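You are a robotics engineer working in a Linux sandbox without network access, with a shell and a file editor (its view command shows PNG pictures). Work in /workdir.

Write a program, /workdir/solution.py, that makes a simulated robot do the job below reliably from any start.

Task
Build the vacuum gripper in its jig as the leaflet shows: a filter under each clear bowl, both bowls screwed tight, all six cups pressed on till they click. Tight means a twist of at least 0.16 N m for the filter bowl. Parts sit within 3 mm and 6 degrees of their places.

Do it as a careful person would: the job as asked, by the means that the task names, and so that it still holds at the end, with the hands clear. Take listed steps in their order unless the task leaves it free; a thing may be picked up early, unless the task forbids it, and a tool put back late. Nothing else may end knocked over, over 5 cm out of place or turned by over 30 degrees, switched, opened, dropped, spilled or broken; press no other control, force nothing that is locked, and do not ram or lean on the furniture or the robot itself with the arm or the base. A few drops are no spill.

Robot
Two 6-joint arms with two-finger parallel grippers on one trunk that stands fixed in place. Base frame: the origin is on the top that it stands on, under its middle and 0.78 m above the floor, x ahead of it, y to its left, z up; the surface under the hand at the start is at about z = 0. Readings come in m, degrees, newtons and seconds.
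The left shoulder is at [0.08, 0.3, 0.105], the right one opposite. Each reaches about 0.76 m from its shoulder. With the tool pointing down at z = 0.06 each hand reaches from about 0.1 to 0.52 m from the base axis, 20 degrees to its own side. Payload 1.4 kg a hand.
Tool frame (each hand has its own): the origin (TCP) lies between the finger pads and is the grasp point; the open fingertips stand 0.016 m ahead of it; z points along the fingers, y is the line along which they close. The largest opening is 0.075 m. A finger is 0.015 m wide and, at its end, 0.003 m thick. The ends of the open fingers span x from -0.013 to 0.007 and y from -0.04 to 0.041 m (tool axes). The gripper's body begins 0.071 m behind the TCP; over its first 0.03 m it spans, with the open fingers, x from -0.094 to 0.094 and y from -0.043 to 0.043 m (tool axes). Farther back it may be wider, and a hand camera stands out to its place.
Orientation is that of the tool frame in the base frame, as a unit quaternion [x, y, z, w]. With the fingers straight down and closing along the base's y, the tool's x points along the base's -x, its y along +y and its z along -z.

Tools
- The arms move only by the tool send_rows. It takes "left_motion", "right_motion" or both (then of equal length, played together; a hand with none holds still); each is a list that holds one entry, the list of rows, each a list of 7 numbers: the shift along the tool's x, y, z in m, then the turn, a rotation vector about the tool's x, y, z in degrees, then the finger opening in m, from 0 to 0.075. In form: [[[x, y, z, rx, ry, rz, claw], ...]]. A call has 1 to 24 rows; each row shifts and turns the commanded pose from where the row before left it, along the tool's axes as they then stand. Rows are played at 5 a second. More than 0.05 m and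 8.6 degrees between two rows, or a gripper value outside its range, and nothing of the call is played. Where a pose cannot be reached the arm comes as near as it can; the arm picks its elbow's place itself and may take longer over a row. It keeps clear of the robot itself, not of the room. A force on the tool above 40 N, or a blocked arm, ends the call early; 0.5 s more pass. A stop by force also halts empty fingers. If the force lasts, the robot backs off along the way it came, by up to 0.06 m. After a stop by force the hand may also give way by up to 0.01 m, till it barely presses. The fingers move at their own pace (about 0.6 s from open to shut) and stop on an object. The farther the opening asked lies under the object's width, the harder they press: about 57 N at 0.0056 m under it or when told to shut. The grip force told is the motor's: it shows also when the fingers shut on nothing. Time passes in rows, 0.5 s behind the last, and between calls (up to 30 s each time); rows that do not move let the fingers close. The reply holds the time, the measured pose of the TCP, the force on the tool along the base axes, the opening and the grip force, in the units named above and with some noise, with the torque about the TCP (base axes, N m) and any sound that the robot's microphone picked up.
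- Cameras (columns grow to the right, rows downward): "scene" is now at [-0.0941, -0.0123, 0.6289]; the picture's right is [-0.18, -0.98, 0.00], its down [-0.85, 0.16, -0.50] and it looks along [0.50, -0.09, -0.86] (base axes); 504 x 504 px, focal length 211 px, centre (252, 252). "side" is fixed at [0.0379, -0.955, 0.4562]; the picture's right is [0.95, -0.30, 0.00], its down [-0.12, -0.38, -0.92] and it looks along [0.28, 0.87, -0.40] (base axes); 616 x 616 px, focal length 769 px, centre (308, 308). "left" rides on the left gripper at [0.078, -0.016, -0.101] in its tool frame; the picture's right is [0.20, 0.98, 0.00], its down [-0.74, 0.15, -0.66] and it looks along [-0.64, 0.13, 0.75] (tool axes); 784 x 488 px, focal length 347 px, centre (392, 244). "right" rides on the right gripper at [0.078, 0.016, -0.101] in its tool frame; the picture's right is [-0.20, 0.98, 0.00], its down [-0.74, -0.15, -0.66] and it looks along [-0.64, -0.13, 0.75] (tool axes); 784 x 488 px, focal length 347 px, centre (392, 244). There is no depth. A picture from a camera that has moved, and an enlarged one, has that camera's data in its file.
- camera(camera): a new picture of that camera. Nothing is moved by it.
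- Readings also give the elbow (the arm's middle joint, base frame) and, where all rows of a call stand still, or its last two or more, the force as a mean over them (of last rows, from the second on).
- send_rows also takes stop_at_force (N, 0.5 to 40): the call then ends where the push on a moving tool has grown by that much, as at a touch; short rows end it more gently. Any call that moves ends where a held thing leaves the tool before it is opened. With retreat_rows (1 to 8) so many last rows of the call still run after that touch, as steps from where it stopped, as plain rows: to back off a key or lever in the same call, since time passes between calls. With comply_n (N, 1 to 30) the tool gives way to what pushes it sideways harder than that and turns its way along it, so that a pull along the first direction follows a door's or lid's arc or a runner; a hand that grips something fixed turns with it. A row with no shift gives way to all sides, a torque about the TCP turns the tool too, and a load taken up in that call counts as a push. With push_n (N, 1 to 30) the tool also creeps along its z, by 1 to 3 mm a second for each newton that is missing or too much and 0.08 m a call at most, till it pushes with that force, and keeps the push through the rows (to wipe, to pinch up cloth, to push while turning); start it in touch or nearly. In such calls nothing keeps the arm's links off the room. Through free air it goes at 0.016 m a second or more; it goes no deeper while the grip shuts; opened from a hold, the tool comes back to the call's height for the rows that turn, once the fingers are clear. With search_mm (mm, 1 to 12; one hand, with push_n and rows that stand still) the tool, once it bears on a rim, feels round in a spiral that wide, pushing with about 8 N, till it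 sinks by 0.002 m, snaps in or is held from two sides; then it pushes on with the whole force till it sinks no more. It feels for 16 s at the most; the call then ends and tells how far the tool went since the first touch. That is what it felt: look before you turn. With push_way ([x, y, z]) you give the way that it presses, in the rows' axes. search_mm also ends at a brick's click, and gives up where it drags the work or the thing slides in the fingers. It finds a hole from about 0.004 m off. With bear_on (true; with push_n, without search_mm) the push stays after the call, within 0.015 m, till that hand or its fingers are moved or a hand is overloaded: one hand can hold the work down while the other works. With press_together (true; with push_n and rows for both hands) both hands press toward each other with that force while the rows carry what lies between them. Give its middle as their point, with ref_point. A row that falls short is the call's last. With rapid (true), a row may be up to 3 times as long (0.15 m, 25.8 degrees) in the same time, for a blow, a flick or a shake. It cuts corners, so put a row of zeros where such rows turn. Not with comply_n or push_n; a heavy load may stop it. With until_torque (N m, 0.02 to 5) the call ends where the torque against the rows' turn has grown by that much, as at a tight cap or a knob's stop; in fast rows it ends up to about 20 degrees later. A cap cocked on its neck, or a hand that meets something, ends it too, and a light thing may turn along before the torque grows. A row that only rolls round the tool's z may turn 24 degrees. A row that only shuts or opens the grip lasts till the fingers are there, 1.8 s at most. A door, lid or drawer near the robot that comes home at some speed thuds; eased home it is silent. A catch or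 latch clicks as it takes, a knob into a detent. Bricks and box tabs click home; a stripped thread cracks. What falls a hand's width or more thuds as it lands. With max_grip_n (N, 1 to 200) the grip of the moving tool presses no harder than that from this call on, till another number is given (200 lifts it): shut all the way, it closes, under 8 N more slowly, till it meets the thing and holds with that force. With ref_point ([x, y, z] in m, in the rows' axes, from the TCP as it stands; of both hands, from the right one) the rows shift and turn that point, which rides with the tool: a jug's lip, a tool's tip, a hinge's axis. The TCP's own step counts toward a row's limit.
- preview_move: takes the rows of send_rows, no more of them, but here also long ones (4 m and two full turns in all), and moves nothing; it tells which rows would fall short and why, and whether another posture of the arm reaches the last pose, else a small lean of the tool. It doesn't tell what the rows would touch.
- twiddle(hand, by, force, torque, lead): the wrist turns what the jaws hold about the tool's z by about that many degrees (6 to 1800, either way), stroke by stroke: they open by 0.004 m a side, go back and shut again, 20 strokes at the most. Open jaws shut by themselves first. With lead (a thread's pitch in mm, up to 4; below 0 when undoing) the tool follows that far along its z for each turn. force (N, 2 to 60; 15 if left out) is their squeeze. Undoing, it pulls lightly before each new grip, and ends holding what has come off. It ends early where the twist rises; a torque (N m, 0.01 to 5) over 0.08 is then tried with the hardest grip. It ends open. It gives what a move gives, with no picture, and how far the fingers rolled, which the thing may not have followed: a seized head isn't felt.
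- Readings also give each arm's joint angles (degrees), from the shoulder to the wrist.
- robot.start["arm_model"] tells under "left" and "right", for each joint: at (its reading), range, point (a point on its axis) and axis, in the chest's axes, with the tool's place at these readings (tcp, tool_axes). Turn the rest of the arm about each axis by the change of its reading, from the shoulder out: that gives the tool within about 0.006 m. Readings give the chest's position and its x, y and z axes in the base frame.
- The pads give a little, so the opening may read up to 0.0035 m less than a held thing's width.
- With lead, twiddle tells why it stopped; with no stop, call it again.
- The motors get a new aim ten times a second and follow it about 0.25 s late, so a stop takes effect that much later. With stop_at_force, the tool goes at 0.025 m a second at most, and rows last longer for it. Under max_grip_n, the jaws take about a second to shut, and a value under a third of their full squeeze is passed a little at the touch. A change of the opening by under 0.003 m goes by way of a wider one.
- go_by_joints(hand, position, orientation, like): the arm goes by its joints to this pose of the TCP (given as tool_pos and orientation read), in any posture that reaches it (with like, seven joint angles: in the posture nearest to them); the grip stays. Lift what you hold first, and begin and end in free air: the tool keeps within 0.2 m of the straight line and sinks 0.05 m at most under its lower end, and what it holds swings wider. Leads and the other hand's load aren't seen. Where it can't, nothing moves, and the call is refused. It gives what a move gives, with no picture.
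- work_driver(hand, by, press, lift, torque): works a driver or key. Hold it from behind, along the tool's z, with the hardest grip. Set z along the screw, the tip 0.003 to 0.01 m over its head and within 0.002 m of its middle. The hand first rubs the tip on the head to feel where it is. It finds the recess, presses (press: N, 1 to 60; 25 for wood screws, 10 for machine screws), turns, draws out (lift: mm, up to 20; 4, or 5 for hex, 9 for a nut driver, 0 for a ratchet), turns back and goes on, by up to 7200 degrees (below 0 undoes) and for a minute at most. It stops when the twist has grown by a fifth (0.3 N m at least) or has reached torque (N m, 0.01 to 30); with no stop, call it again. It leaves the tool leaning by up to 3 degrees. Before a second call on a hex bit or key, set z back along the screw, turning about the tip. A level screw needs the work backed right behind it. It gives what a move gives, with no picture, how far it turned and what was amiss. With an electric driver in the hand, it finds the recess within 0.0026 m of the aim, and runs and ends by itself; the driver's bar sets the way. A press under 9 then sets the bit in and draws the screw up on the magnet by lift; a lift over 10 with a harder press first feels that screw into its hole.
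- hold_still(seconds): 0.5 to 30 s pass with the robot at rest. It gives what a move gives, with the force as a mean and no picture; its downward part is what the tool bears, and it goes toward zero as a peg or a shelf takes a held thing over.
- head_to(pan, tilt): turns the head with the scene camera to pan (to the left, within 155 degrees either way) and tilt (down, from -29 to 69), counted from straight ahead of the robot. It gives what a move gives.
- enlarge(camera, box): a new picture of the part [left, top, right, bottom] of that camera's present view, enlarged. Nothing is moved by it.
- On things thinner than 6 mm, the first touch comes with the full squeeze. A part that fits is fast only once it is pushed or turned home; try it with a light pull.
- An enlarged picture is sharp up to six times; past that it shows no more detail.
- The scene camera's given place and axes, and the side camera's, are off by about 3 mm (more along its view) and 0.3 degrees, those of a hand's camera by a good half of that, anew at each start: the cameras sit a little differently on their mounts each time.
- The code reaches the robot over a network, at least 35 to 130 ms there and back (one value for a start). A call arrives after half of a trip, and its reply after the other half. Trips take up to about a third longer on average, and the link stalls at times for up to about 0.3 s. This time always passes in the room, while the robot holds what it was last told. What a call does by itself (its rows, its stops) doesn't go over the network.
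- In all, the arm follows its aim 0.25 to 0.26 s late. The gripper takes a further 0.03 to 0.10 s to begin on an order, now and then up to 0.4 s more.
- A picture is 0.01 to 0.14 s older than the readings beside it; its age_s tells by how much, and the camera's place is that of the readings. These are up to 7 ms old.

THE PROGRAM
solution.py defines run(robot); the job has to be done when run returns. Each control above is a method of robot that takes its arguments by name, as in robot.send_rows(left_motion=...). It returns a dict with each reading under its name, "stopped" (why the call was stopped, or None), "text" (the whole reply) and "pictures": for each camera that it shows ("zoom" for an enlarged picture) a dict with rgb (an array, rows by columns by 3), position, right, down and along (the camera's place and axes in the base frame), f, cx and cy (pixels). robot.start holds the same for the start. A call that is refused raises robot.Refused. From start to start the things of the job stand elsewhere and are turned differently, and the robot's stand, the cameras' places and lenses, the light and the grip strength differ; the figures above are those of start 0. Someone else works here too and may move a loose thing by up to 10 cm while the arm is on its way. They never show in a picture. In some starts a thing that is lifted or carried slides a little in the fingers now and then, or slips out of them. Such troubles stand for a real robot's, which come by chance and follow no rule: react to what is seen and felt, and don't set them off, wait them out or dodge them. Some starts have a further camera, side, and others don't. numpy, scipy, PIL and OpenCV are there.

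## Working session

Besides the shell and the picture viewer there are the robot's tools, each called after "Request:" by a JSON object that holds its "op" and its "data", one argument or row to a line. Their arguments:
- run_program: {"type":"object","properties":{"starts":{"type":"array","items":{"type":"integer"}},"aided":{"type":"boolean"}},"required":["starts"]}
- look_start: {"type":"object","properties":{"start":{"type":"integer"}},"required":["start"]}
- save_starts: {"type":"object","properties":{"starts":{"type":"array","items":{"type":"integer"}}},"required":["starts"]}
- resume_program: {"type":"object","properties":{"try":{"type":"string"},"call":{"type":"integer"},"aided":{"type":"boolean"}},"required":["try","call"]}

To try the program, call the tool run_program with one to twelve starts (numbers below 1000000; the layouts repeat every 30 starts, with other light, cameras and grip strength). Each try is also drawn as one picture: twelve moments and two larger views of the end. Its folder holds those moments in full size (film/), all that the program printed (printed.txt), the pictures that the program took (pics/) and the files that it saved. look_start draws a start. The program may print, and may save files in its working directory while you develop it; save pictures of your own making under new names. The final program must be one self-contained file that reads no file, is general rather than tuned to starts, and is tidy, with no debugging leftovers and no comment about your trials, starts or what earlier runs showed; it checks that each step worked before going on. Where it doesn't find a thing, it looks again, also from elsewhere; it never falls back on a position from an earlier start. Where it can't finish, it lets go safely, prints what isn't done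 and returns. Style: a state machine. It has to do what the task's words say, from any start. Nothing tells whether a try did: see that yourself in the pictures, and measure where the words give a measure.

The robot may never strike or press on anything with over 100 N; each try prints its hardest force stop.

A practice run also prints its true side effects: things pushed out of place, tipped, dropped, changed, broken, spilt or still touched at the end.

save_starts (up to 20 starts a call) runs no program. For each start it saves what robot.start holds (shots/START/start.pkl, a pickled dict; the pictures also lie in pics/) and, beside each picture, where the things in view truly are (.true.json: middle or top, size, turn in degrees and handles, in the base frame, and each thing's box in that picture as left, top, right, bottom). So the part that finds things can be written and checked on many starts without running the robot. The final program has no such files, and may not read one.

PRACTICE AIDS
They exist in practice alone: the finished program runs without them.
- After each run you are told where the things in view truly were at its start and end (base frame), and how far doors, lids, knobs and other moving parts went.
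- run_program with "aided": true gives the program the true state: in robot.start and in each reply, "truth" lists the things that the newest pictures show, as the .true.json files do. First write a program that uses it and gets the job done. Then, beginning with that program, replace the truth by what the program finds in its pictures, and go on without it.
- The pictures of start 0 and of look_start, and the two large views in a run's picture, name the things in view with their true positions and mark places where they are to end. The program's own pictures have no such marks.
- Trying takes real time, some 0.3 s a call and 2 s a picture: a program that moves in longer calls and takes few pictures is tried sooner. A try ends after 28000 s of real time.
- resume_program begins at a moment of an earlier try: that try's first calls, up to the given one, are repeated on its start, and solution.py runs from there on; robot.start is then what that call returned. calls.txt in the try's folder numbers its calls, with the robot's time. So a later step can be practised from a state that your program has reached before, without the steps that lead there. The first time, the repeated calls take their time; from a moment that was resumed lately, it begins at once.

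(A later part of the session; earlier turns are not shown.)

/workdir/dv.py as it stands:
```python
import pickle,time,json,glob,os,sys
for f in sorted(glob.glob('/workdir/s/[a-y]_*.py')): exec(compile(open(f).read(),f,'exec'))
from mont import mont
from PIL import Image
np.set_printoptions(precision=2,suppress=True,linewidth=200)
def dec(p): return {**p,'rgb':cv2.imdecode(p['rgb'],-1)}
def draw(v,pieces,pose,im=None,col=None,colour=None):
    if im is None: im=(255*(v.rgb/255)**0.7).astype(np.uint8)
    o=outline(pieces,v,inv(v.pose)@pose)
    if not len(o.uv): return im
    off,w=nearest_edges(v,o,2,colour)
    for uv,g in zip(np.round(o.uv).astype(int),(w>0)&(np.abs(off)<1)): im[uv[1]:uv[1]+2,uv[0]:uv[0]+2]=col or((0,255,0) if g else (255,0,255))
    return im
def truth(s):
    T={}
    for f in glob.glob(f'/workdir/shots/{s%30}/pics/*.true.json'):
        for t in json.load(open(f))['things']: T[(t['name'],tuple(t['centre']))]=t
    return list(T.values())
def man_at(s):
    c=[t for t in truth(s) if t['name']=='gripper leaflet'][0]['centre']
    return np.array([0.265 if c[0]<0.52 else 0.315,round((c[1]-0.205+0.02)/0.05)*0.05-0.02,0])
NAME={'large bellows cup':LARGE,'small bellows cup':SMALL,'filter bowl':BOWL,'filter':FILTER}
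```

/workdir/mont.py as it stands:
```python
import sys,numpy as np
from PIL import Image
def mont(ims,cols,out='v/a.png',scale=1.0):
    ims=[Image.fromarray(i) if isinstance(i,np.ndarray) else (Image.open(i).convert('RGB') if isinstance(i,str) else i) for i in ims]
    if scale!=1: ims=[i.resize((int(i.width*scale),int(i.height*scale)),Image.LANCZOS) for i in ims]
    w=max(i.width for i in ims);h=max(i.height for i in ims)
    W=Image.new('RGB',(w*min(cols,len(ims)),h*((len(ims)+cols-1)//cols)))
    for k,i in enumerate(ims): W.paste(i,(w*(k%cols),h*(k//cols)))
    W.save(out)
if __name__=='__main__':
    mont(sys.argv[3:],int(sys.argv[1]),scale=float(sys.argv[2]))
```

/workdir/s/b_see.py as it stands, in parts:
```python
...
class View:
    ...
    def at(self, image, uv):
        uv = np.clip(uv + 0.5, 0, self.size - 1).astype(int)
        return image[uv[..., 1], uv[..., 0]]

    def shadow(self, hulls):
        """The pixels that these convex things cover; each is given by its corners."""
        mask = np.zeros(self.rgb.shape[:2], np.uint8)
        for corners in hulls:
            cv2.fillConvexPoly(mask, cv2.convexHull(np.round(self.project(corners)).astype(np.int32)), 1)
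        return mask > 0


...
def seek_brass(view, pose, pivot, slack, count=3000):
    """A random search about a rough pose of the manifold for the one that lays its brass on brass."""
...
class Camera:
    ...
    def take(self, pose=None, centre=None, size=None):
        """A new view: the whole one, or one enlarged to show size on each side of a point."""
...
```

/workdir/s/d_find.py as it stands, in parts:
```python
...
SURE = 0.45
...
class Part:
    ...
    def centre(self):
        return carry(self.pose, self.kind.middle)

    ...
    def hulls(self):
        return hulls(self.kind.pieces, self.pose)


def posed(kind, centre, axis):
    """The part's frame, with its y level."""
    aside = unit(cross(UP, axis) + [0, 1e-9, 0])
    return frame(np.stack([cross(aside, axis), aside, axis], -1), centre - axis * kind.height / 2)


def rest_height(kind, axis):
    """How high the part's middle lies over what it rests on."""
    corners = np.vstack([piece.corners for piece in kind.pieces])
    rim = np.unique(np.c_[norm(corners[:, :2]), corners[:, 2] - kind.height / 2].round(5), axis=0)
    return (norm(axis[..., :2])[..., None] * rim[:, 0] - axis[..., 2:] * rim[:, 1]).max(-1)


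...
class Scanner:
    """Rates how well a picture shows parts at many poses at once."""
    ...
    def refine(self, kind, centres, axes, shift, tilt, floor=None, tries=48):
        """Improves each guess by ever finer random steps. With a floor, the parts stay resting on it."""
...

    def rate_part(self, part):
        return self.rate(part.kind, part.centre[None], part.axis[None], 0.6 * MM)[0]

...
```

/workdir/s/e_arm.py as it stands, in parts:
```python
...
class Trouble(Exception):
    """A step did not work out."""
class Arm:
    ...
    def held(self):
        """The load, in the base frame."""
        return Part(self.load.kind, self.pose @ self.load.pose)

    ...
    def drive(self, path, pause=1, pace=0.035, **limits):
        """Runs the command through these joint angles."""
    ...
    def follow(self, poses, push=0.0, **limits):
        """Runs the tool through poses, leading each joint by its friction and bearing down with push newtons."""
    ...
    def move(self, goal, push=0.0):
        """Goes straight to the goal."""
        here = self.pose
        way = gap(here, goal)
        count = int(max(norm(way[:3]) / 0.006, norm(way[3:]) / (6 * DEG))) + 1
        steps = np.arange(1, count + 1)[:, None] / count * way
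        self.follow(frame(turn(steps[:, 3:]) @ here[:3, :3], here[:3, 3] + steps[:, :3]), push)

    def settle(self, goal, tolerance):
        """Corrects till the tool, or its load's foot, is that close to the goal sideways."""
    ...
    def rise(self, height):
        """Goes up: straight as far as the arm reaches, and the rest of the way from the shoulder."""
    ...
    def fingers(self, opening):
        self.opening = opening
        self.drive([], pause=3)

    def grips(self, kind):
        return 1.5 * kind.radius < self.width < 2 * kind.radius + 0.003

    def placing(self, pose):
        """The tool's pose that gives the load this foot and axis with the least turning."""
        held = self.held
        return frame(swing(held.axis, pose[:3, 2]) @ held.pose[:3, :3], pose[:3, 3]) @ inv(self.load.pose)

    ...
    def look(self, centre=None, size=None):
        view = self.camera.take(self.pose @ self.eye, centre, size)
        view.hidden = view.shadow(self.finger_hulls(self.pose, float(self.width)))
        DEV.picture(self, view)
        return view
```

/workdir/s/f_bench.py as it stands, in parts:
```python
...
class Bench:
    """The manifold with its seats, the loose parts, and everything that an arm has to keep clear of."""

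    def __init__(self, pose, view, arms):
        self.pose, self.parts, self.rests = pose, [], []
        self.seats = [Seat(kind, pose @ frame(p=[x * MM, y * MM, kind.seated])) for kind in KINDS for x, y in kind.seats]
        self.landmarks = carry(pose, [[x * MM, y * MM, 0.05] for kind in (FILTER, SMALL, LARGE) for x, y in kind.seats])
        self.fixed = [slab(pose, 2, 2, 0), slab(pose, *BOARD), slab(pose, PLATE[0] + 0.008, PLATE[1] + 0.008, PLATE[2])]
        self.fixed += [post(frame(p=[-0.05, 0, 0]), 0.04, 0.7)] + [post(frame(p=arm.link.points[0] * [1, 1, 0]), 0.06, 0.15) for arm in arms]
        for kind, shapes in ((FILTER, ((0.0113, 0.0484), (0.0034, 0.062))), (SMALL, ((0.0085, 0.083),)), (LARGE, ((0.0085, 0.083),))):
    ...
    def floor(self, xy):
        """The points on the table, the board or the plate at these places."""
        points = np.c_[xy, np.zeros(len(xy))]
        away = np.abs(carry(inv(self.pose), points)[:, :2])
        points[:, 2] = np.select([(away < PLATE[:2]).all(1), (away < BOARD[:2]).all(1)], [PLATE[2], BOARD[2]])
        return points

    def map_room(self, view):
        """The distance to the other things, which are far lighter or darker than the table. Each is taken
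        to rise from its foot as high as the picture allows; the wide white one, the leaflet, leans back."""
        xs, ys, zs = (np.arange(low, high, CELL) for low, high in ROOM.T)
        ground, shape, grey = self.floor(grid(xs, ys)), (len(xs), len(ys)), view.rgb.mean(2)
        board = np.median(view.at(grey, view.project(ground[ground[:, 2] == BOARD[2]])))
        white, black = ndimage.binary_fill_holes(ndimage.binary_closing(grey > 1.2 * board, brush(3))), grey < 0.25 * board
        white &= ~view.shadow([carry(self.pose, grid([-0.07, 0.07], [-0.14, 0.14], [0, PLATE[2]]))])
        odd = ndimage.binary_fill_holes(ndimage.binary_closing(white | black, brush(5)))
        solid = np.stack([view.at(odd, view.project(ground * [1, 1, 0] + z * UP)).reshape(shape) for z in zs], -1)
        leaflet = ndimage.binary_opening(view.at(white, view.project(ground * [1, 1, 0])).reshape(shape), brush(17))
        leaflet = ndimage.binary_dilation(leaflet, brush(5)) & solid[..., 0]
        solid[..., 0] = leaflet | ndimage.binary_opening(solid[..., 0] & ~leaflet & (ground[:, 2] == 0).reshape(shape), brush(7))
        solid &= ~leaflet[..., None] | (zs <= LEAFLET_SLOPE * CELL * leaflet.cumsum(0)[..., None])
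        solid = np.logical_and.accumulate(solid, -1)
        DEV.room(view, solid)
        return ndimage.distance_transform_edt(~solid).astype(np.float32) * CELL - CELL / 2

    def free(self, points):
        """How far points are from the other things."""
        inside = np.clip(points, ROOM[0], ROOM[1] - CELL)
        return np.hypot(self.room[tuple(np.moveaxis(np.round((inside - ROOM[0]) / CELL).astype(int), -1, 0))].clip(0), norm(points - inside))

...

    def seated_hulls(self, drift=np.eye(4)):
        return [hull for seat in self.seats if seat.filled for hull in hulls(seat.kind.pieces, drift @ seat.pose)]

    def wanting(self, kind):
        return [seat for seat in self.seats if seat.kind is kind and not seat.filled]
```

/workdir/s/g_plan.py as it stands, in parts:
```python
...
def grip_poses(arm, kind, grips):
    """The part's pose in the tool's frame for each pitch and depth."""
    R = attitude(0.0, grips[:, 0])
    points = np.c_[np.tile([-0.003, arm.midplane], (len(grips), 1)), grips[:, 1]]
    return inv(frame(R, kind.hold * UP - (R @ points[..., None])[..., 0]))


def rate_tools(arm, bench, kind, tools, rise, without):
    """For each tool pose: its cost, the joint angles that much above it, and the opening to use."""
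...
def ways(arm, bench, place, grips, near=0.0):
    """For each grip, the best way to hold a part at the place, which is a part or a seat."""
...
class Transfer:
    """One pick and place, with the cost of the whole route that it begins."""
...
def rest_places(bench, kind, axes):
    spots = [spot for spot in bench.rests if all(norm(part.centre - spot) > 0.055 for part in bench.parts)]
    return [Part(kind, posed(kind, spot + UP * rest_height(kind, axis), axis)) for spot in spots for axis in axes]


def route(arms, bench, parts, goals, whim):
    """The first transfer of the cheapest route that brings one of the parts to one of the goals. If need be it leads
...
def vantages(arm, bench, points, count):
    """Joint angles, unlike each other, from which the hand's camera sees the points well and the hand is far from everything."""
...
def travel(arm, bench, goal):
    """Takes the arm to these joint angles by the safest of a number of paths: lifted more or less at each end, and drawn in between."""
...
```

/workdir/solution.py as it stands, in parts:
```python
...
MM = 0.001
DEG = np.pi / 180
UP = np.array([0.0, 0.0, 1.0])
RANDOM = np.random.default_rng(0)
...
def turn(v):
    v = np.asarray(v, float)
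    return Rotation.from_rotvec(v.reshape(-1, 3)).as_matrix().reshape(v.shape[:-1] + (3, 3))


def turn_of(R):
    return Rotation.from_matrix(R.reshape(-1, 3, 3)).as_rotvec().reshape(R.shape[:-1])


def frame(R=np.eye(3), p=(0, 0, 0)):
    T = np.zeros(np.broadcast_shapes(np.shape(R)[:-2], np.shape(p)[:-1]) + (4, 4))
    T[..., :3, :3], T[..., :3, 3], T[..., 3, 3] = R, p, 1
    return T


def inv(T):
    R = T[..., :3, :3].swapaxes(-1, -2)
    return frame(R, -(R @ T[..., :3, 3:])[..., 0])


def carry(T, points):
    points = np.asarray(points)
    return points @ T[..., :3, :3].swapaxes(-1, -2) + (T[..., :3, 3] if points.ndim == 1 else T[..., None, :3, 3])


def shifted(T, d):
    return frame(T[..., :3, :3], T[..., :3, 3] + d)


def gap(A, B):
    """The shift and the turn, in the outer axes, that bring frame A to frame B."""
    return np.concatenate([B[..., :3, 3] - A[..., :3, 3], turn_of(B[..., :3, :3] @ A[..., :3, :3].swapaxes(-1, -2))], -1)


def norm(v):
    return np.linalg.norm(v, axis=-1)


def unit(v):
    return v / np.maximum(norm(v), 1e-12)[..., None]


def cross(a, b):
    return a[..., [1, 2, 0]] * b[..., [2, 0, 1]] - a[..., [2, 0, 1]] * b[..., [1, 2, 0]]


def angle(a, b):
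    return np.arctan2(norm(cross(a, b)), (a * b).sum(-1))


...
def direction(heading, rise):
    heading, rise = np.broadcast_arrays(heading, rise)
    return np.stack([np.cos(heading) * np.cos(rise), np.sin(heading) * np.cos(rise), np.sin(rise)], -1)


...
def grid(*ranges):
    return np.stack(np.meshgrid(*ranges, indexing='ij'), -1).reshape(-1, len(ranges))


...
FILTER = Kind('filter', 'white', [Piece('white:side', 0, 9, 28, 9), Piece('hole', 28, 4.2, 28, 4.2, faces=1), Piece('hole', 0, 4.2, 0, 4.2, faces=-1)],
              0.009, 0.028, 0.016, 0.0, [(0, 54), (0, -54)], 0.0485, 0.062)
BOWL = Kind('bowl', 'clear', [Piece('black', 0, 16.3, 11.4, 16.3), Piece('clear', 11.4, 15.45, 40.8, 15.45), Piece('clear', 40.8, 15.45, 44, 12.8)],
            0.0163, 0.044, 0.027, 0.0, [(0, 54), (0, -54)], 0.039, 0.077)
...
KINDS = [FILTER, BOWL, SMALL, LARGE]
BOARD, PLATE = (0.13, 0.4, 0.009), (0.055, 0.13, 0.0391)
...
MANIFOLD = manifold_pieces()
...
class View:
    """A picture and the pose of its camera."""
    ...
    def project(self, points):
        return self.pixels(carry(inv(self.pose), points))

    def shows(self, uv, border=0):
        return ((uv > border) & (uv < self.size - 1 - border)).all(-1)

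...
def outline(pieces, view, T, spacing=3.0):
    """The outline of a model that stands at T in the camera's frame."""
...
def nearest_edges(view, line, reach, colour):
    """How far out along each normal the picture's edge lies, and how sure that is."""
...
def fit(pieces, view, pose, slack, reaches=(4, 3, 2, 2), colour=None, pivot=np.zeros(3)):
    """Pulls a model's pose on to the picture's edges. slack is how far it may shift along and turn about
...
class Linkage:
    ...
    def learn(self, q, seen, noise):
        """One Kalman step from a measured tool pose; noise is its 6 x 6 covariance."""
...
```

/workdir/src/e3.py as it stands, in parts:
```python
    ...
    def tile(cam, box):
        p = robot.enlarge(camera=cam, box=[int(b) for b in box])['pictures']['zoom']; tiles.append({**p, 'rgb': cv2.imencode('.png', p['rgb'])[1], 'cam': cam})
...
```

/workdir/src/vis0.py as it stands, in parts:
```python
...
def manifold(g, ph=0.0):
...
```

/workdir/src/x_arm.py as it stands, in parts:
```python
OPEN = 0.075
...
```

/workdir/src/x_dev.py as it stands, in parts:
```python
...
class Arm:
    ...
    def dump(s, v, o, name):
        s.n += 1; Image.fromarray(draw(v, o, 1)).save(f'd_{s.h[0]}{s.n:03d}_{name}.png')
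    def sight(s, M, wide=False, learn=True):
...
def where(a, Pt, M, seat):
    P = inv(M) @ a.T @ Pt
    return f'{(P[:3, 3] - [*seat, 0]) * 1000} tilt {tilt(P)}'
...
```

```bash
cd /workdir; python - <<'E'
p='s/d_find.py';s=open(p).read()
i=s.index('def posed(');j=s.index('def rest_height')
s=s[:i]+'''def posed(kind, centre, axis, aside=None):
    """A part's frame, with its y level or else as near to aside as can be."""
    aside = cross(UP, axis) + [0, 1e-9, 0] if aside is None else aside
    ahead = unit(cross(aside, axis))
    return frame(np.stack([ahead, cross(axis, ahead), axis], -1), centre - axis * kind.height / 2)


'''+s[j:]
s+='''

def measure(view, part, shift, tilt):
    """The part as the view shows it, about that far from where it is thought to be. tilt is about each of the base axes."""
    kind, scanner, count = part.kind, Scanner(view), 16
    centres = part.centre + RANDOM.normal(size=(count, 3)) * shift * np.linspace(0, 1, count)[:, None]
    centres, axes, scores = scanner.refine(kind, centres, np.tile(part.axis, (count, 1)), shift / 2, tilt)
    pose = posed(kind, centres[scores.argmax()], axes[scores.argmax()])
    pose, hits = fit(kind.pieces, view, pose, [0.005] * 3 + [0.1] * 3, (6, 4, 3, 2, 2), pivot=kind.middle)
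    found = Part(kind, pose)
    found.score = scanner.rate_part(found)
    DEV.measured(view, part, found, hits)
    return found
'''
open(p,'w').write(s)
p='s/f_bench.py';s=open(p).read()
s=s.replace('''    def map_room(''','''    def rested(self, part):
        """The part set exactly as it would rest, if it is nearly so."""
        axes = np.array([UP, -UP, direction(np.arctan2(part.axis[1], part.axis[0]), part.kind.lean)])
        axis = axes[(axes @ part.axis).argmax()]
        errors = np.array([0, BOARD[2], PLATE[2]]) + rest_height(part.kind, axis) - part.centre[2]
        error = errors[np.abs(errors).argmin()]
        if angle(axis, part.axis) > 8 * DEG:
            return part.pose
        return posed(part.kind, part.centre + UP * error * (abs(error) < 0.0045), axis)

    def map_room(''')
s=s.replace('''    def wanting(''','''    def seat_under(self, part):
        """The seat that this part stands on, if any."""
        for seat in self.seats:
            if seat.kind is part.kind and part.axis[2] > 0.98 and norm((part.pose[:3, 3] - seat.pose[:3, 3]) * [1, 1, 0.5]) < 0.005:
                return seat
        return None

    def wanting(''')
s=s.replace('''    def seated_hulls(self, drift=np.eye(4)):
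        return [hull for seat in self.seats if seat.filled for hull in hulls(seat.kind.pieces, drift @ seat.pose)]
''','''    def seated_hulls(self, without=None):
        return [hull for seat in self.seats if seat.filled and seat is not without for hull in seat.part.hulls]
''')
open(p,'w').write(s)
E
cat > s/h_job.py <<'E'


# ---------------------------------------------------------------- the state machine

MOST_SETBACKS = 24
TILES = [(0.36, 0.27), (0.36, 0.0), (0.36, -0.27), (0.36, -0.52)]
OUTER_TILES = [(x, y) for x in (0.18, 0.52) for y in (0.45, 0.15, -0.15, -0.4, -0.62)]
THREAD = 0.002    # how far a bowl sinks in a turn
SNUG, TIGHT = 0.18, 0.33    # N m, as read at the wrist


class Job:
    """Each state is a method that returns the next one. Trouble in any of them leads to recover.

    locate > survey > choose > fetch > mount > (press) > release > choose ... > inspect
                             > fetch > set_down > choose
                             > screw > choose
    """

    def __init__(self, robot):
        self.robot, self.head = robot, Camera(robot, 'scene')
        self.arms = [Arm(robot, side) for side in ('left', 'right')]
        self.arm, self.bench, self.overview = self.arms[0], None, None
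        self.transfer, self.way, self.seat = None, None, None
        self.drift = np.eye(4)    # from the bench's frame to where the working arm last saw things
        self.setbacks, self.ghosts = 0, []

    def run(self):
        state = self.locate
        while state:
            DEV.state(self, state)
            try:
                state = state()
            except (Trouble, self.robot.Refused) as trouble:
                print(f'{state.__name__}: {trouble}')
                self.setbacks += 1
                state = self.recover if self.bench and self.setbacks < MOST_SETBACKS else self.give_up

    # ------------------------------------------------------------ states

    def locate(self):
        """Swings the arms out of the head camera's view and finds the manifold."""
        for arm in self.arms:
            arm.drive([arm.q + 15 * DEG * SHOULDER, PARKED])
            arm.parked = True
        level = np.array([1, 1, 1e-4, 1e-4, 1e-4, 1])
        for pan, tilt in ((-5, 57), (-25, 52), (20, 52), (0, 66), (0, 45)):
            self.robot.head_to(pan=pan, tilt=tilt)
            self.overview = self.head.take()
            ahead = direction(pan * DEG, 0.0) * 0.3
            pose = seek_brass(self.overview, frame(p=ahead), ahead, level * [0.08, 0.15, 1, 1, 1, 0.15], 60000)
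            view = self.head.take(self.overview.pose, carry(pose, 0.05 * UP), 0.17)
            pose = seek_brass(view, pose, pose[:3, 3], level * [0.006, 0.006, 1, 1, 1, 0.05])
            pose, hits = fit(MANIFOLD, view, pose, level * [0.005, 0.005, 1, 1, 1, 0.05], colour='brass')
            DEV.located(view, pose, hits)
            if hits.sum() > 60 and hits.mean() > 0.2:
                self.bench = Bench(pose, self.overview, self.arms)
                return self.survey
        raise Trouble('the manifold is not in sight')

    def survey(self):
        """Finds the loose parts with the head camera, and with the hands' cameras if those needed next are not seen."""
        bench = self.bench
        for arm in self.arms:
            self.park(arm)
        bench.parts, bench.rests = [], []
        for xy in TILES:
            self.scan(self.head.take(self.overview.pose, np.r_[xy, 0.02], 0.2), rests=True)
        for xy in OUTER_TILES:
            if any(self.lacking(kind) for kind in KINDS):
                self.scan(self.head.take(self.overview.pose, np.r_[xy, 0.02], 0.2))
        for arm in self.arms:
            for xy in grid([0.45, 0.2], np.array([-0.25, -0.05, 0.15]) * np.sign(arm.link.points[0, 1]) + arm.link.points[0, 1]):
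                wanted = [seat.kind for seat in bench.seats if not seat.filled]
                if wanted and not any(part.kind is wanted[0] for part in bench.parts):
                    self.use(arm)
                    for q in vantages(arm, bench, bench.floor(xy + grid([-0.08, 0, 0.08], [-0.08, 0, 0.08])), 1):
                        travel(arm, bench, q)
                        self.scan(arm.look())
        DEV.surveyed(self)
        return self.choose

    def choose(self):
        """Takes the leaflet's next step: filters, bowls, small cups, large cups."""
        bench, todo = self.bench, [seat for seat in self.bench.seats if not seat.done]
        if not todo:
            return self.inspect
        kind = todo[0].kind
        for self.seat in todo:
            if self.seat.kind is kind and self.seat.filled:
                return self.screw
        parts, goals = [part for part in bench.parts if part.kind is kind], bench.wanting(kind)
        if not parts:
            raise Trouble(f'no {kind.name} is in sight')
        for part in parts:
            if bench.seat_under(part):
                parts, goals = [part], [bench.seat_under(part)]
        self.transfer = route(self.arms, bench, parts, goals, self.whim) or self.way_clearing(parts)
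        if not self.transfer:
            raise Trouble(f'no way to bring a {kind.name} to its place')
        DEV.chosen(self.transfer)
        self.use(self.transfer.arm)
        return self.fetch

    def fetch(self):
        arm, part = self.arm, self.transfer.part
        grip = grip_poses(arm, part.kind, self.transfer.grip[None])[0]
        self.approach(part, lambda: grip, lambda: self.sight_part(part))
        tool = self.drift @ self.way.tool
        arm.settle(shifted(tool, 0.03 * UP), 0.0015)
        arm.move(shifted(tool, 0.012 * UP))
        arm.settle(tool, 0.0008)
        arm.fingers(0.0)
        if not arm.grips(part.kind):
            raise Trouble(f'the fingers missed the {part.kind.name}')
        arm.load = Part(part.kind, grip)
        self.bench.parts.remove(part)
        self.seat = self.transfer.place
        if self.bench.seat_under(part) is self.seat:
            return self.press
        arm.rise(ABOVE)
        return self.mount if isinstance(self.transfer.place, Seat) else self.set_down

    def set_down(self):
        """Puts the load on a free spot, to be gripped anew or by the other hand."""
        arm, place = self.arm, self.transfer.place
        self.approach(place, lambda: arm.load.pose, self.sight_load)
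        arm.settle(arm.placing(shifted(place.pose, 0.012 * UP)), 0.0015)
        if self.lower(place.pose) > 0.005:
            raise Trouble(f'the {place.kind.name} met something on the way down')
        self.bench.parts.append(Part(place.kind, self.bench.rested(arm.held)))
        self.let_go(self.way.opening)
        return self.choose

    def mount(self):
        """Lowers the load on to its spigot, thread or barb; if it stands on the rim, it tries again a little aside."""
        arm, seat, kind = self.arm, self.seat, self.seat.kind
        self.approach(seat, lambda: arm.load.pose, self.sight_both)
        over = (kind.mouth - kind.seated + 0.003) * UP
        for aside in np.array([(0, 0, 0), (0, 0, 0), (1.2, 0, 0), (-1.2, 0, 0), (0, 1.2, 0), (0, -1.2, 0)]) * MM:
            target = shifted(self.drift @ seat.pose, aside)
            arm.settle(arm.placing(shifted(target, over)), 0.001 if kind is BOWL else 0.0005)
            if self.lower(target) < (0.008 if kind is BOWL else 0.003):
                return self.release if kind in (FILTER, BOWL) else self.press
            arm.move(arm.placing(shifted(target, over + 0.004 * UP)))
            self.sight_both()
        raise Trouble(f'the {kind.name} does not go on')

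    def press(self):
        """Presses a cup till it clicks. One that stays silent has to hold against a light pull."""
        arm, pose = self.arm, self.arm.pose
        arm.sounds = ''
        for push in (3, 5, 7, 9, 12, 15):
            arm.move(pose, push)
            DEV.log('press', push, arm.held.pose[:3, 3] / MM, arm.sounds)
            if arm.sounds:
                break
        if 'snap' not in arm.sounds:
            arm.move(pose, -4)
            if arm.pose[2, 3] > pose[2, 3] + 0.002:
                raise Trouble(f'the {self.seat.kind.name} did not click')
        return self.release

    def release(self):
        """Lets go of a mounted part and looks whether it sits."""
        arm, seat = self.arm, self.seat
        self.let_go(self.way.opening)
        seat.filled = True
        if not self.sits(self.sight_seat(seat), seat, 0.008 if seat.kind is BOWL else 0.003):
            seat.filled = False
            raise Trouble(f'the {seat.kind.name} does not sit in its place')
        seat.done = seat.kind is not BOWL
        return self.choose

    def screw(self):
        """Turns a bowl home, stroke by stroke, about the axis of its thread."""
        seat = self.seat
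        arm, rolls, above, opening = self.plan_strokes(seat)
        self.use(arm)
        arm.opening = opening
        travel(arm, self.bench, above)
        self.sight_manifold()
        bowl = self.sight_seat(seat)
        if not self.sits(bowl, seat, 0.012):
            seat.filled = False
            raise Trouble('the bowl is not on its thread')
        axis, grip = self.drift @ seat.pose, inv(grip_poses(arm, BOWL, GRIPS[GRIP_COSTS.argmin(), None])[0])
        height, snug = carry(inv(axis), bowl.pose[:3, 3])[2], 0.0

        def tool(roll):
            return axis @ frame(turn(np.multiply.outer(roll, UP)), max(height, 0) * UP) @ grip

        arm.settle(shifted(tool(rolls[0]), 0.03 * UP), 0.0015)
        while height > -1.5 * THREAD:
            arm.settle(tool(rolls[0]), 0.0008)
            arm.fingers(0.0)
            if not arm.grips(BOWL):
                raise Trouble('the fingers missed the bowl')
            roll = rolls[0]
            while roll > rolls[1]:
                step = 4 * DEG if snug else np.clip((height / THREAD - 0.6) * 360 * DEG, 8 * DEG, 48 * DEG)
                step = min(step, roll - rolls[1] + 1e-6)
                arm.follow(tool(roll - np.linspace(0, step, int(step / (7.9 * DEG)) + 2)[1:]), push=2, until_torque=0.6)
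                roll, height = roll - step, height - step * THREAD / (360 * DEG)
                snug = snug + step if arm.moment[2] > SNUG else 0.0
                DEV.log('turn', round(roll / DEG), round(height / MM, 2), carry(inv(axis) @ arm.pose @ inv(grip), np.zeros(3)) / MM, arm.moment[2], (arm.aim - arm.q)[5] / DEG, arm.width)
                if (arm.moment[2] > TIGHT and snug > 10 * DEG) or snug > 50 * DEG:
                    self.let_go(opening)
                    self.sight_manifold()
                    if not self.sits(self.sight_seat(seat), seat, 0.002):
                        raise Trouble('the bowl is stiff before it is down')
                    seat.done = True
                    return self.choose
            arm.move(arm.pose)
            arm.fingers(opening)
            arm.follow(tool(np.linspace(roll, rolls[0], 26)[1:]))
        raise Trouble('the bowl turns without getting tight')

    def inspect(self):
        """With the hands clear, looks whether every bowl and cup is still in its place."""
        for arm in self.arms:
            self.park(arm)
        view = self.head.take(self.overview.pose, carry(self.bench.pose, 0.08 * UP), 0.16)
        for seat in self.bench.seats:
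            if seat.kind is not FILTER and measure(view, seat.part, 0.002, 1 * DEG).score < 0.6 * SURE:
                seat.filled = seat.done = False
                raise Trouble(f'a {seat.kind.name} is no longer in its place')
        print('The gripper is built.')
        return None

    def recover(self):
        """Gets the working arm free: a load is set down, an empty hand opens and rises. Then everything is looked at anew."""
        arm = self.arm
        if arm.load and arm.grips(arm.load.kind):
            if arm.pose[2, 3] < 0.14:
                arm.rise(0.025)
            self.sight_load()
            self.transfer = self.put_by()
            if self.transfer:
                return self.set_down
        self.let_go(max(float(arm.width) + 0.01, 0.045))
        return self.survey

    def give_up(self):
        for arm in self.arms:
            try:
                self.arm = arm
                if arm.load and arm.grips(arm.load.kind):
                    self.lower(shifted(arm.held.pose, -arm.held.pose[2, 3] * UP))
                if not arm.parked:
                    self.let_go(OPEN)
                if self.bench:
                    self.park(arm)
            except (Trouble, self.robot.Refused) as trouble:
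                print(f'give_up: {trouble}')
        names = [seat.kind.name for seat in self.bench.seats if not seat.done] if self.bench else ['everything']
        print('Not done:', ', '.join(names) or 'the last check')
        return None

    # ------------------------------------------------------------ looking

    def scan(self, view, rests=False):
        """Adds the parts that the view shows to the bench, as many of each kind as are wanted."""
        bench = self.bench
        view.hidden |= view.shadow(hulls(MANIFOLD, bench.pose) + bench.seated_hulls())
        scanner, empty = Scanner(view), [seat.pose[:3, 3] + 0.002 * UP for seat in bench.seats if not seat.filled]
        found = scanner.parts(np.vstack([bench.spots, *empty]))
        DEV.scanned(view, found)
        for part in found:
            part.score -= 0.1 * sum(ghost.kind is part.kind and norm(ghost.centre - part.centre) < 0.015 for ghost in self.ghosts)
            part.pose, seat = bench.rested(part), bench.seat_under(part)
            if seat and seat.kind in (FILTER, BOWL):
                seat.filled, seat.done = True, seat.kind is FILTER
        found, bench.parts = sorted(found + bench.parts, key=lambda part: -part.score), []
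        for part in found:
            seat, alike = bench.seat_under(part), [other for other in bench.parts if other.kind is part.kind]
            if len(alike) < len(bench.wanting(part.kind)) and not (seat and seat.filled) and all(norm(part.centre - other.centre) > 0.016 for other in bench.parts):
                bench.parts.append(part)
        if rests:
            bench.rests += [spot for spot in scanner.plain(bench.floor(grid(np.arange(0.15, 0.45, 0.045), np.arange(-0.5, 0.4, 0.05))))
                            if bench.is_level(spot) and all(norm(spot - other) > 0.01 for other in bench.rests)]

    def lacking(self, kind):
        return sum(part.kind is kind and part.score > 1.2 * SURE for part in self.bench.parts) < len(self.bench.wanting(kind))

    def sight_manifold(self):
        """Measures the manifold with the working hand's camera. The arm learns from it, and what is left over is the drift."""
        arm, bench = self.arm, self.bench
        view, pose = arm.look(), bench.pose
        view.hidden |= ndimage.binary_dilation(view.shadow(bench.seated_hulls() + (arm.held.hulls if arm.load else [])), iterations=3)
        slack = np.repeat([0.007, 0.05] if arm.sights < 3 else [0.002, 0.01], 3)
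        if arm.sights < 3:
            pose = seek_brass(view, pose, arm.pose[:3, 3], slack)
        pose, hits = fit(MANIFOLD, view, pose, slack, (8, 6, 4, 3, 2, 2), 'brass', carry(inv(pose), arm.pose[:3, 3]))
        DEV.sighted(self, view, pose, hits)
        if hits.sum() < 30 or hits.mean() < 0.2:
            raise Trouble(f'the {arm.side} camera does not make out the manifold')
        relative = inv(arm.pose) @ pose
        if hits.sum() > 80:
            arm.link.learn(arm.q, bench.pose @ inv(relative), np.diag(np.repeat([0.5 * MM, 0.15 * DEG], 3) ** 2))
            arm.sights += 1
        self.drift = arm.pose @ relative @ inv(bench.pose)

    def sight_part(self, part):
        seen = measure(self.arm.look(part.centre, 0.05), part, 0.008, np.array([2, 2, 8]) * DEG)
        if seen.score < SURE:
            self.ghosts.append(part)
            raise Trouble(f'the {part.kind.name} is not where it was seen')
        part.pose = self.bench.rested(seen)
        self.drift = frame(p=seen.centre - part.centre)

    def sight_load(self):
        """Measures how the load sits in the fingers."""
        arm, kind = self.arm, self.arm.load.kind
        if not arm.grips(kind):
            raise Trouble(f'the {kind.name} has slipped out')
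        view, tilt = arm.look(arm.held.centre, 0.036), np.abs(arm.pose[:3, 1])
        seen = measure(view, arm.held, 0.002, (1 + 3 * tilt) * DEG)
        if seen.score < 1.2 * SURE:
            seen = max(seen, measure(view, arm.held, 0.007, (2 + 20 * tilt) * DEG), key=lambda part: part.score)
        if seen.score < 0.7 * SURE:
            raise Trouble(f'the {kind.name} is not made out in the fingers')
        seen = Part(kind, inv(arm.pose) @ seen.pose)
        arm.load.pose = posed(kind, seen.centre, seen.axis, np.array([0.0, 1, 0]))
        arm.midplanes.append(carry(arm.load.pose, kind.hold * UP)[1])

    def sight_both(self):
        self.sight_load()
        self.sight_manifold()

    def sight_seat(self, seat):
        part = Part(seat.kind, self.drift @ shifted(seat.pose, 0.003 * UP * (seat.kind is BOWL)))
        return measure(self.arm.look(part.centre, 0.04), part, 0.003, 1 * DEG)

    def sits(self, part, seat, proud):
        """Whether the part was seen upright on the seat, at most that much too high."""
        x, y, z = carry(inv(self.drift @ seat.pose), part.pose[:3, 3])
        DEV.log('sits', np.array([x, y, z]) / MM, angle(part.axis, UP) / DEG)
        return part.score > 0.7 * SURE and np.hypot(x, y) < 0.003 and -0.004 < z < proud and angle(part.axis, UP) < 6 * DEG

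    # ------------------------------------------------------------ moving

    @property
    def whim(self):
        """Chance in the planner's costs, so that what went wrong is tried another way."""
        return min(0.5 * self.setbacks, 3.0)

    def park(self, arm):
        if not arm.parked:
            self.arm = arm
            travel(arm, self.bench, PARKED)
            arm.parked = True

    def use(self, arm):
        """Makes it the working arm. A new one first learns its geometry from several views of the manifold."""
        for other in self.arms:
            if other is not arm:
                self.park(other)
        self.arm = arm
        for q in vantages(arm, self.bench, self.bench.landmarks, 8) if arm.sights < 4 else []:
            if arm.sights < 4:
                travel(arm, self.bench, q)
                self.sight_manifold()

    def approach(self, place, grip, sight):
        """Goes above the place and looks; the way down is planned again from what is seen."""
        arm = self.arm
        for attempt in range(4):
            self.way = ways(arm, self.bench, place, grip()[None], near=3.0 if attempt else 0.3)[0]
            if self.way.tool is None:
                raise Trouble(f'no room for the {arm.side} hand at the {place.kind.name}\'s place')
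            if not arm.load:
                arm.opening = self.way.opening
            if attempt and norm(self.way.above - arm.q) < 0.2:
                return
            travel(arm, self.bench, self.way.above)
            sight()
        raise Trouble(f'the {place.kind.name} keeps moving')

    def lower(self, target):
        """Lowers the load gently towards the target till it sinks no more; returns how far above that it stays."""
        arm, stalls = self.arm, 0
        height = arm.held.pose[2, 3] - target[2, 3]
        while stalls < 2 and height > -0.002:
            arm.move(arm.placing(shifted(target, UP * (height - np.clip(height / 5, 0.002, 0.005)))), push=stalls)
            before, height = height, arm.held.pose[2, 3] - target[2, 3]
            stalls = stalls + 1 if before - height < 0.0004 else 0
            DEV.log('lower', (arm.held.pose[:3, 3] - target[:3, 3]) / MM, arm.held.axis[:2] / DEG, (arm.aim - arm.q) / FRICTION)
        return height

    def let_go(self, opening):
        arm = self.arm
        arm.move(arm.pose)
        arm.load = None
        arm.fingers(min(opening, OPEN))
        arm.rise(ABOVE)

    def plan_strokes(self, seat):
        """The arm that can turn the bowl farthest in one stroke, that stroke's first and last roll, the joint angles above its start, and the opening."""
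        options = []
        for arm in self.arms:
            grip = grip_poses(arm, BOWL, GRIPS[GRIP_COSTS.argmin(), None])[0]
            cost, above, opening = rate_tools(arm, self.bench, BOWL, seat.pose @ ROLLS @ inv(grip), ABOVE, seat)
            for first in range(24):
                run = (first - np.arange(13)) % 24
                smooth = np.r_[True, np.abs(np.diff(above[run, 5])) < 30 * DEG]
                run = run[np.cumprod(smooth & (cost[run] < 8)) > 0]
                if len(run) > 2:
                    rolls = np.array([first, first - len(run) + 1]) * 15 * DEG
                    options.append((len(run) - cost[run].mean() - 3 * arm.parked, arm, rolls, above[first], opening[run].min()))
        if not options:
            raise Trouble('no room to turn the bowl')
        return max(options, key=lambda option: option[0])[1:]

    def put_by(self):
        """The best free spot for the load, in any way that it can rest."""
        arm, kind = self.arm, self.arm.load.kind
        for axes in ([UP], direction(np.arange(8) * 45 * DEG, kind.lean), [-UP]):
            options = [Transfer(ways(arm, self.bench, place, arm.load.pose[None], near=1.0)[0].cost + self.whim * RANDOM.random(), arm, None, None, place)
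                       for place in rest_places(self.bench, kind, axes)]
            best = min(options, key=lambda option: option.cost, default=None)
            if best and np.isfinite(best.cost):
                return best
        return None

    def way_clearing(self, parts):
        """A transfer that takes a neighbour away from parts that cannot be gripped."""
        def nearness(point):
            return min(norm(point - part.centre) for part in parts)

        for other in sorted((other for other in self.bench.parts if other not in parts), key=lambda other: nearness(other.centre))[:3]:
            goals = [place for place in rest_places(self.bench, other.kind, [UP]) if nearness(place.centre) > 0.13]
            transfer = nearness(other.centre) < 0.11 and route(self.arms, self.bench, [other], goals, self.whim)
            if transfer:
                return transfer
        return None


def run(robot):
    Job(robot).run()
E
python - <<'E'
p='/workdir/s/d_find.py';s=open(p).read()
s=s.replace('''    def rate_part(self''','''    def plain(self, spots):
        """Those of the points round which the picture shows nothing but bare floor."""
        uv = self.view.project(spots[:, None] + grid(np.linspace(-0.022, 0.022, 9), np.linspace(-0.022, 0.022, 9), [0]))
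        busy = self.view.at(cv2.dilate(cv2.blur(self.strength, (5, 5)), np.ones((5, 5))), uv)
        return spots[(self.view.shows(uv) & (busy < 0.3)).all(1)]

    def rate_part(self''')
open(p,'w').write(s)
p='/workdir/s/f_bench.py';s=open(p).read()
s=s.replace('''    def rested(''','''    def is_level(self, spot):
        around = self.floor(spot[:2] + grid([-0.025, 0.025], [-0.025, 0.025]))
        return (around[:, 2] == spot[2]).all() and spot[2] < PLATE[2] and self.free(spot + 0.01 * UP) > 0.04

    def rested(''')
open(p,'w').write(s)
E
cat > s/z_dev.py <<'E'


import os, time, pickle, traceback
np.set_printoptions(precision=2, suppress=True, linewidth=200)
class Dev:
    def __init__(s):
        s.on = 'runs' in os.getcwd(); s.f = open('log.txt', 'a') if s.on else None; s.n = 0; s.t = 0; s.t0 = time.time(); s.force = 0
    def log(s, *a):
        a = [round(float(x), 2) if isinstance(x, (float, np.floating)) else x for x in a]
        if s.f: print('  ', *a, file=s.f, flush=True)
        elif getattr(s, 'loud', 0): print(*a)
    def note(s, arm, r):
        s.t = r.get('time_s', s.t); s.calls = getattr(s, 'calls', 0) + 1
        extra = [l for l in r.get('text', '').split('\n') if l and not l.startswith(('left_', 'right_', 'time_s', 'chest', 'head ', 'right joints', 'left joints'))]
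        if (extra or r.get('stopped')) and s.t: s.log('!!', s.t, r.get('stopped'), extra)
    def state(s, job, st):
        if s.f: print(f'== {st.__name__} {job.arm.side} t={s.t} real={time.time() - s.t0:.0f} cpu={time.process_time():.0f}', file=s.f, flush=True)
    def draw(s, v, pieces, pose, im=None, colour=None):
        if im is None: im = (255 * (v.rgb / 255) ** 0.7 * np.where(v.hidden, 0.75, 1)[..., None]).astype(np.uint8)
        o = outline(pieces, v, inv(v.pose) @ pose)
        if len(o.uv):
            off, w = nearest_edges(v, o, 2, colour)
            for uv, g in zip(np.round(o.uv).astype(int), (w > 0) & (np.abs(off) < 1)): im[uv[1]:uv[1] + 2, uv[0]:uv[0] + 2] = (0, 255, 0) if g else (255, 0, 255)
        return im
    def save(s, name, im, v=None, **data):
        s.n += 1
        if s.on:
            cv2.imwrite(f'd{s.n:03d}_{name}.jpg', im[..., ::-1])
            if v is not None: pickle.dump(dict(rgb=cv2.imencode('.png', v.raw)[1], pose=v.pose, f=v.f, centre=v.centre, hidden=np.packbits(v.hidden), **data), open(f'd{s.n:03d}_{name}.pkl', 'wb'))
        return f'd{s.n:03d}'
    def picture(s, arm, v):
        g = v.given; e = gap(arm.link.pose(arm.q, False) @ inv(arm.link.pose(arm.q)) @ v.pose, g)
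        s.creep = getattr(s, 'creep', {}); d = inv(arm.link.pose(arm.q, False)) @ g; e = gap(s.creep.setdefault(arm.side, d), d)
        if norm(e[:3]) > 0.0004: s.log('CREEP', e[:3] / MM, e[3:] / DEG)
    def measured(s, v, part, found, hits):
        n = s.save('m_' + found.kind.name[:2], s.draw(v, found.kind.pieces, found.pose), v, kind=KINDS.index(part.kind), prior=part.pose, found=found.pose)
        s.log('measure', n, found.kind.name, 'score', found.score, 'hits', hits.mean(), 'moved', (found.centre - part.centre) / MM, 'axis', angle(found.axis, part.axis) / DEG)
    def room(s, v, solid):
        h = solid.sum(-1)[::-1, ::-1]; s.save('room', cv2.resize(cv2.applyColorMap((h * 4.5).astype(np.uint8), cv2.COLORMAP_JET), None, fx=3, fy=3), v); s.solid = solid
    def located(s, v, pose, hits):
        s.log('located', s.save('loc', s.draw(v, MANIFOLD, pose, colour='brass'), v, found=pose), pose[:3, 3] / MM, turn_of(pose[:3, :3]) / DEG, hits.sum(), hits.mean())
    def scanned(s, v, found):
        im = s.draw(v, [], np.eye(4))
        for p in found: s.draw(v, p.kind.pieces, p.pose, im)
        s.log('scan', s.save('scan', im, v), ' '.join(f'{p.kind.name[0]}{p.score:.2f}' for p in found))
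    def surveyed(s, job):
        for p in job.bench.parts: s.log('part', p.kind.name, p.score, p.centre / MM, p.axis)
        s.log('rests', len(job.bench.rests))
    def chosen(s, t):
        s.log('chosen', t.part.kind.name, t.arm.side, 'cost', t.cost, 'grip', round(t.grip[0] / DEG), t.grip[1] / MM, t.part.centre / MM, '->', type(t.place).__name__, t.place.pose[:3, 3] / MM, t.place.pose[:3, 2])
    def sighted(s, job, v, pose, hits):
        a = job.arm; e = gap(a.pose, job.bench.pose @ inv(pose) @ a.pose)
        s.log('sight', s.save('sight', s.draw(v, MANIFOLD, pose, colour='brass'), v, prior=job.bench.pose, found=pose, tool=a.pose), e[:3] / MM, e[3:] / DEG, hits.sum(), hits.mean())
DEV = Dev()
_init = View.__init__
def _view_init(self, picture, pose=None):
    _init(self, picture, pose); self.raw = np.asarray(picture['rgb'])[..., :3].astype(np.uint8)
    self.given = frame(turn(turn_of(np.array([picture['right'], picture['down'], picture['along']], float).T)), picture['position'])
View.__init__ = _view_init
_print = print
def print(*a, **k):
    _print(*a, **k)
    if 'file' not in k and DEV.f: _print('PRINT', *a, file=DEV.f, flush=True)
E
cat > build.py <<'E'
import sys,glob,re
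final=len(sys.argv)>1 and sys.argv[1]=='final'
src=''.join(open(f).read() for f in sorted(glob.glob('/workdir/s/[a-y]_*.py')))
if final: src=''.join(l for l in src.splitlines(True) if not l.strip().startswith('DEV.'))
else: src+=open('/workdir/s/z_dev.py').read()+''.join(open(f).read() for f in sys.argv[1:])
compile(src,'solution.py','exec');open('/workdir/solution.py','w').write(src);print(len(src.splitlines()),'lines')
E
python - <<'E'
p='/workdir/dv.py';s=open(p).read()
s=s.replace("s/[a-y]_*.py","s/[a-z]_*.py")
s+='''
def loadv(f):
    d=pickle.load(open(f,'rb'));rgb=cv2.imdecode(d['rgb'],-1)
    v=View(dict(rgb=rgb,right=[1,0,0],down=[0,1,0],along=[0,0,1],position=[0,0,0],f=d['f'],cx=d['centre'][0]+.5,cy=d['centre'][1]+.5),d['pose'])
    v.hidden=np.unpackbits(d['hidden'])[:v.hidden.size].reshape(v.hidden.shape)>0
    return v,d
class Fake:
    Refused=KeyError
    def __init__(s,n): s.start=pickle.load(open(f'/workdir/shots/{n%30}/start.pkl','rb'))
'''
open(p,'w').write(s)
E
python build.py; cat > /tmp/t1.py <<'E'
exec(open('/workdir/dv.py').read())
ims=[];level=np.array([1,1,1e-4,1e-4,1e-4,1])
for s in range(30):
    r=Fake(s);v=View(r.start['pictures']['scene']);ahead=direction(-5*DEG,0.)*.3;t=time.time()
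    pose=seek_brass(v,frame(p=ahead),ahead,level*[.08,.15,1,1,1,.15],60000)
    print(s,(pose[:3,3]-man_at(s))[:2]/MM,round(turn_of(pose[:3,:3])[2]/DEG,1),round(time.time()-t,1),end=' | ')
    if s in(2,20,27,29):
        t=time.time();b=Bench(pose,v,[Arm(r,h) for h in('left','right')]);print('bench',time.time()-t)
        ims+=[v.raw,cv2.resize(cv2.applyColorMap((DEV.solid.sum(-1)[::-1,::-1]*4.5).astype(np.uint8),cv2.COLORMAP_JET),None,fx=2.3,fy=2.3)[...,::-1]]
mont(ims,4,scale=.8)
E
python /tmp/t1.py
```

```text
1523 lines
0 [-3.65  3.39] -0.2 0.3 | 1 [-2.97  2.34] 0.2 0.2 | 2 [-7.53 -3.16] 0.6 0.2 | bench 0.20179176330566406
3 [-0.26  2.9 ] -0.1 0.2 | 4 [-4.46  2.78] 0.2 0.2 | 5 [-4.18  1.84] 0.5 0.2 | 6 [-4.47 -1.14] -0.2 0.2 | 7 [-4.56 -0.49] -0.3 0.2 | 8 [-1.43  2.09] -0.3 0.2 | 9 [-6.15 -1.12] -0.2 0.2 | 10 [-11.05   2.64] 0.3 0.3 | 11 [-1.23 -0.12] -0.0 0.2 | 12 [1.68 3.11] 0.2 0.2 | 13 [-4.67  7.24] -0.3 0.2 | 14 [-7.91  1.78] 0.3 0.2 | 15 [-4.18 -3.26] -0.0 0.2 | 16 [-2.3   0.52] -0.3 0.2 | 17 [4.5  1.71] 0.2 0.2 | 18 [-6.88 -0.68] -0.3 0.2 | 19 [ 0.84 -0.26] -0.2 0.2 | 20 [-3.79  3.96] 1.4 0.3 | bench 0.22977089881896973
21 [-4.91 -6.76] 0.4 0.2 | 22 [-5.75  2.66] 0.1 0.2 | 23 [-3.72  2.33] 0.3 0.2 | 24 [-0.85 -0.4 ] -0.3 0.2 | 25 [0.58 4.25] 0.1 0.2 | 26 [-4.19  2.57] 0.3 0.2 | 27 [-1.3  -1.04] 0.4 0.2 | bench 0.22006583213806152
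28 [-6.69  0.01] 0.9 0.2 | 29 [3.51 0.65] -0.7 0.2 | bench 0.1919701099395752
```

View /workdir/v/a.png

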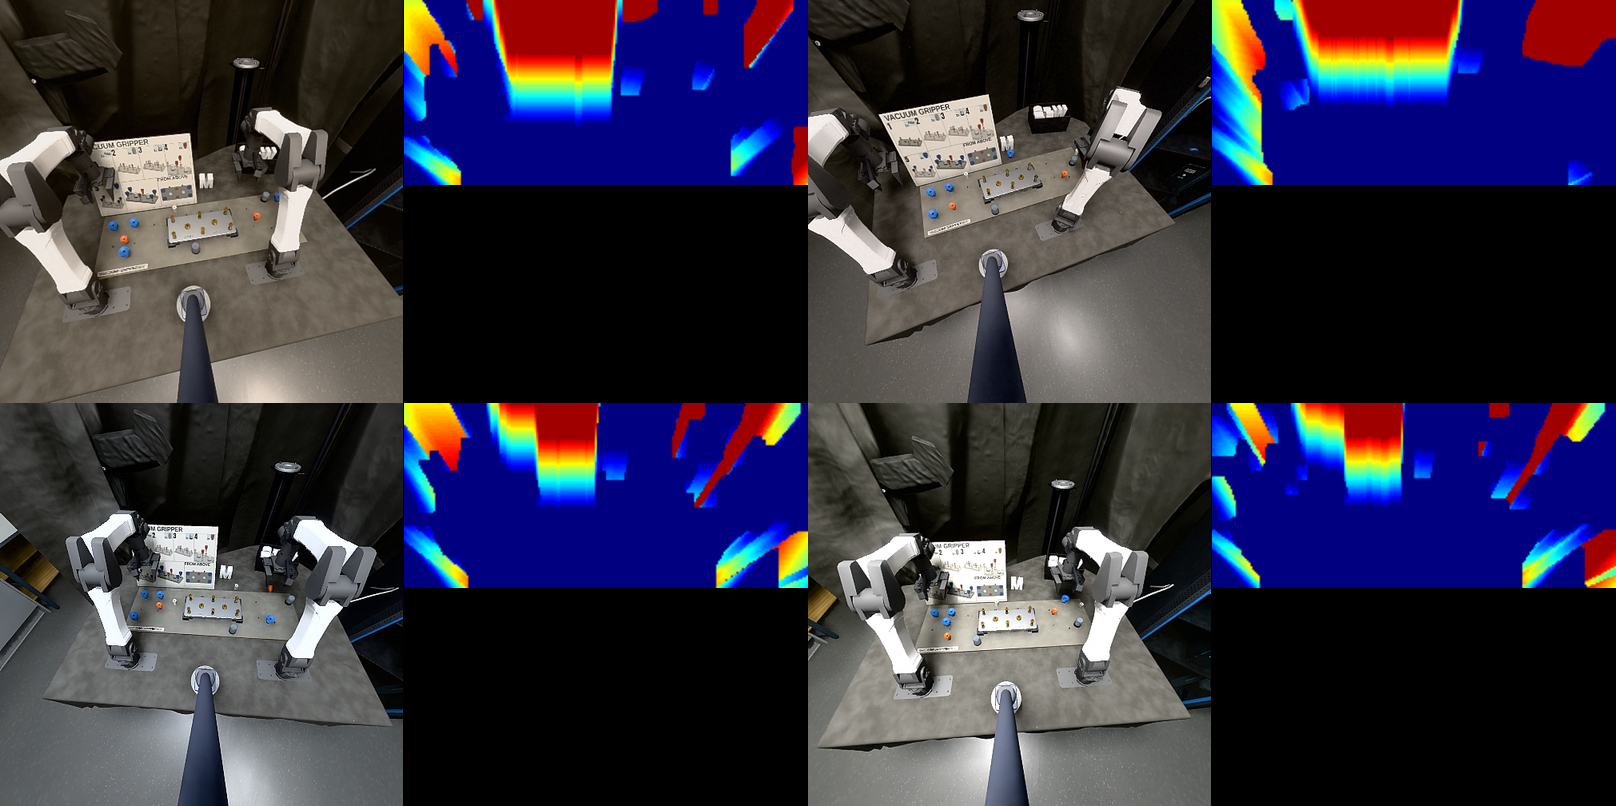

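```bash
cd /workdir; wc -l s/*.py
```

```text
   91 s/a_geo.py
  239 s/b_see.py
   88 s/c_link.py
  164 s/d_find.py
  178 s/e_arm.py
  120 s/f_bench.py
  140 s/g_plan.py
  440 s/h_job.py
   63 s/z_dev.py
 1523 total
```

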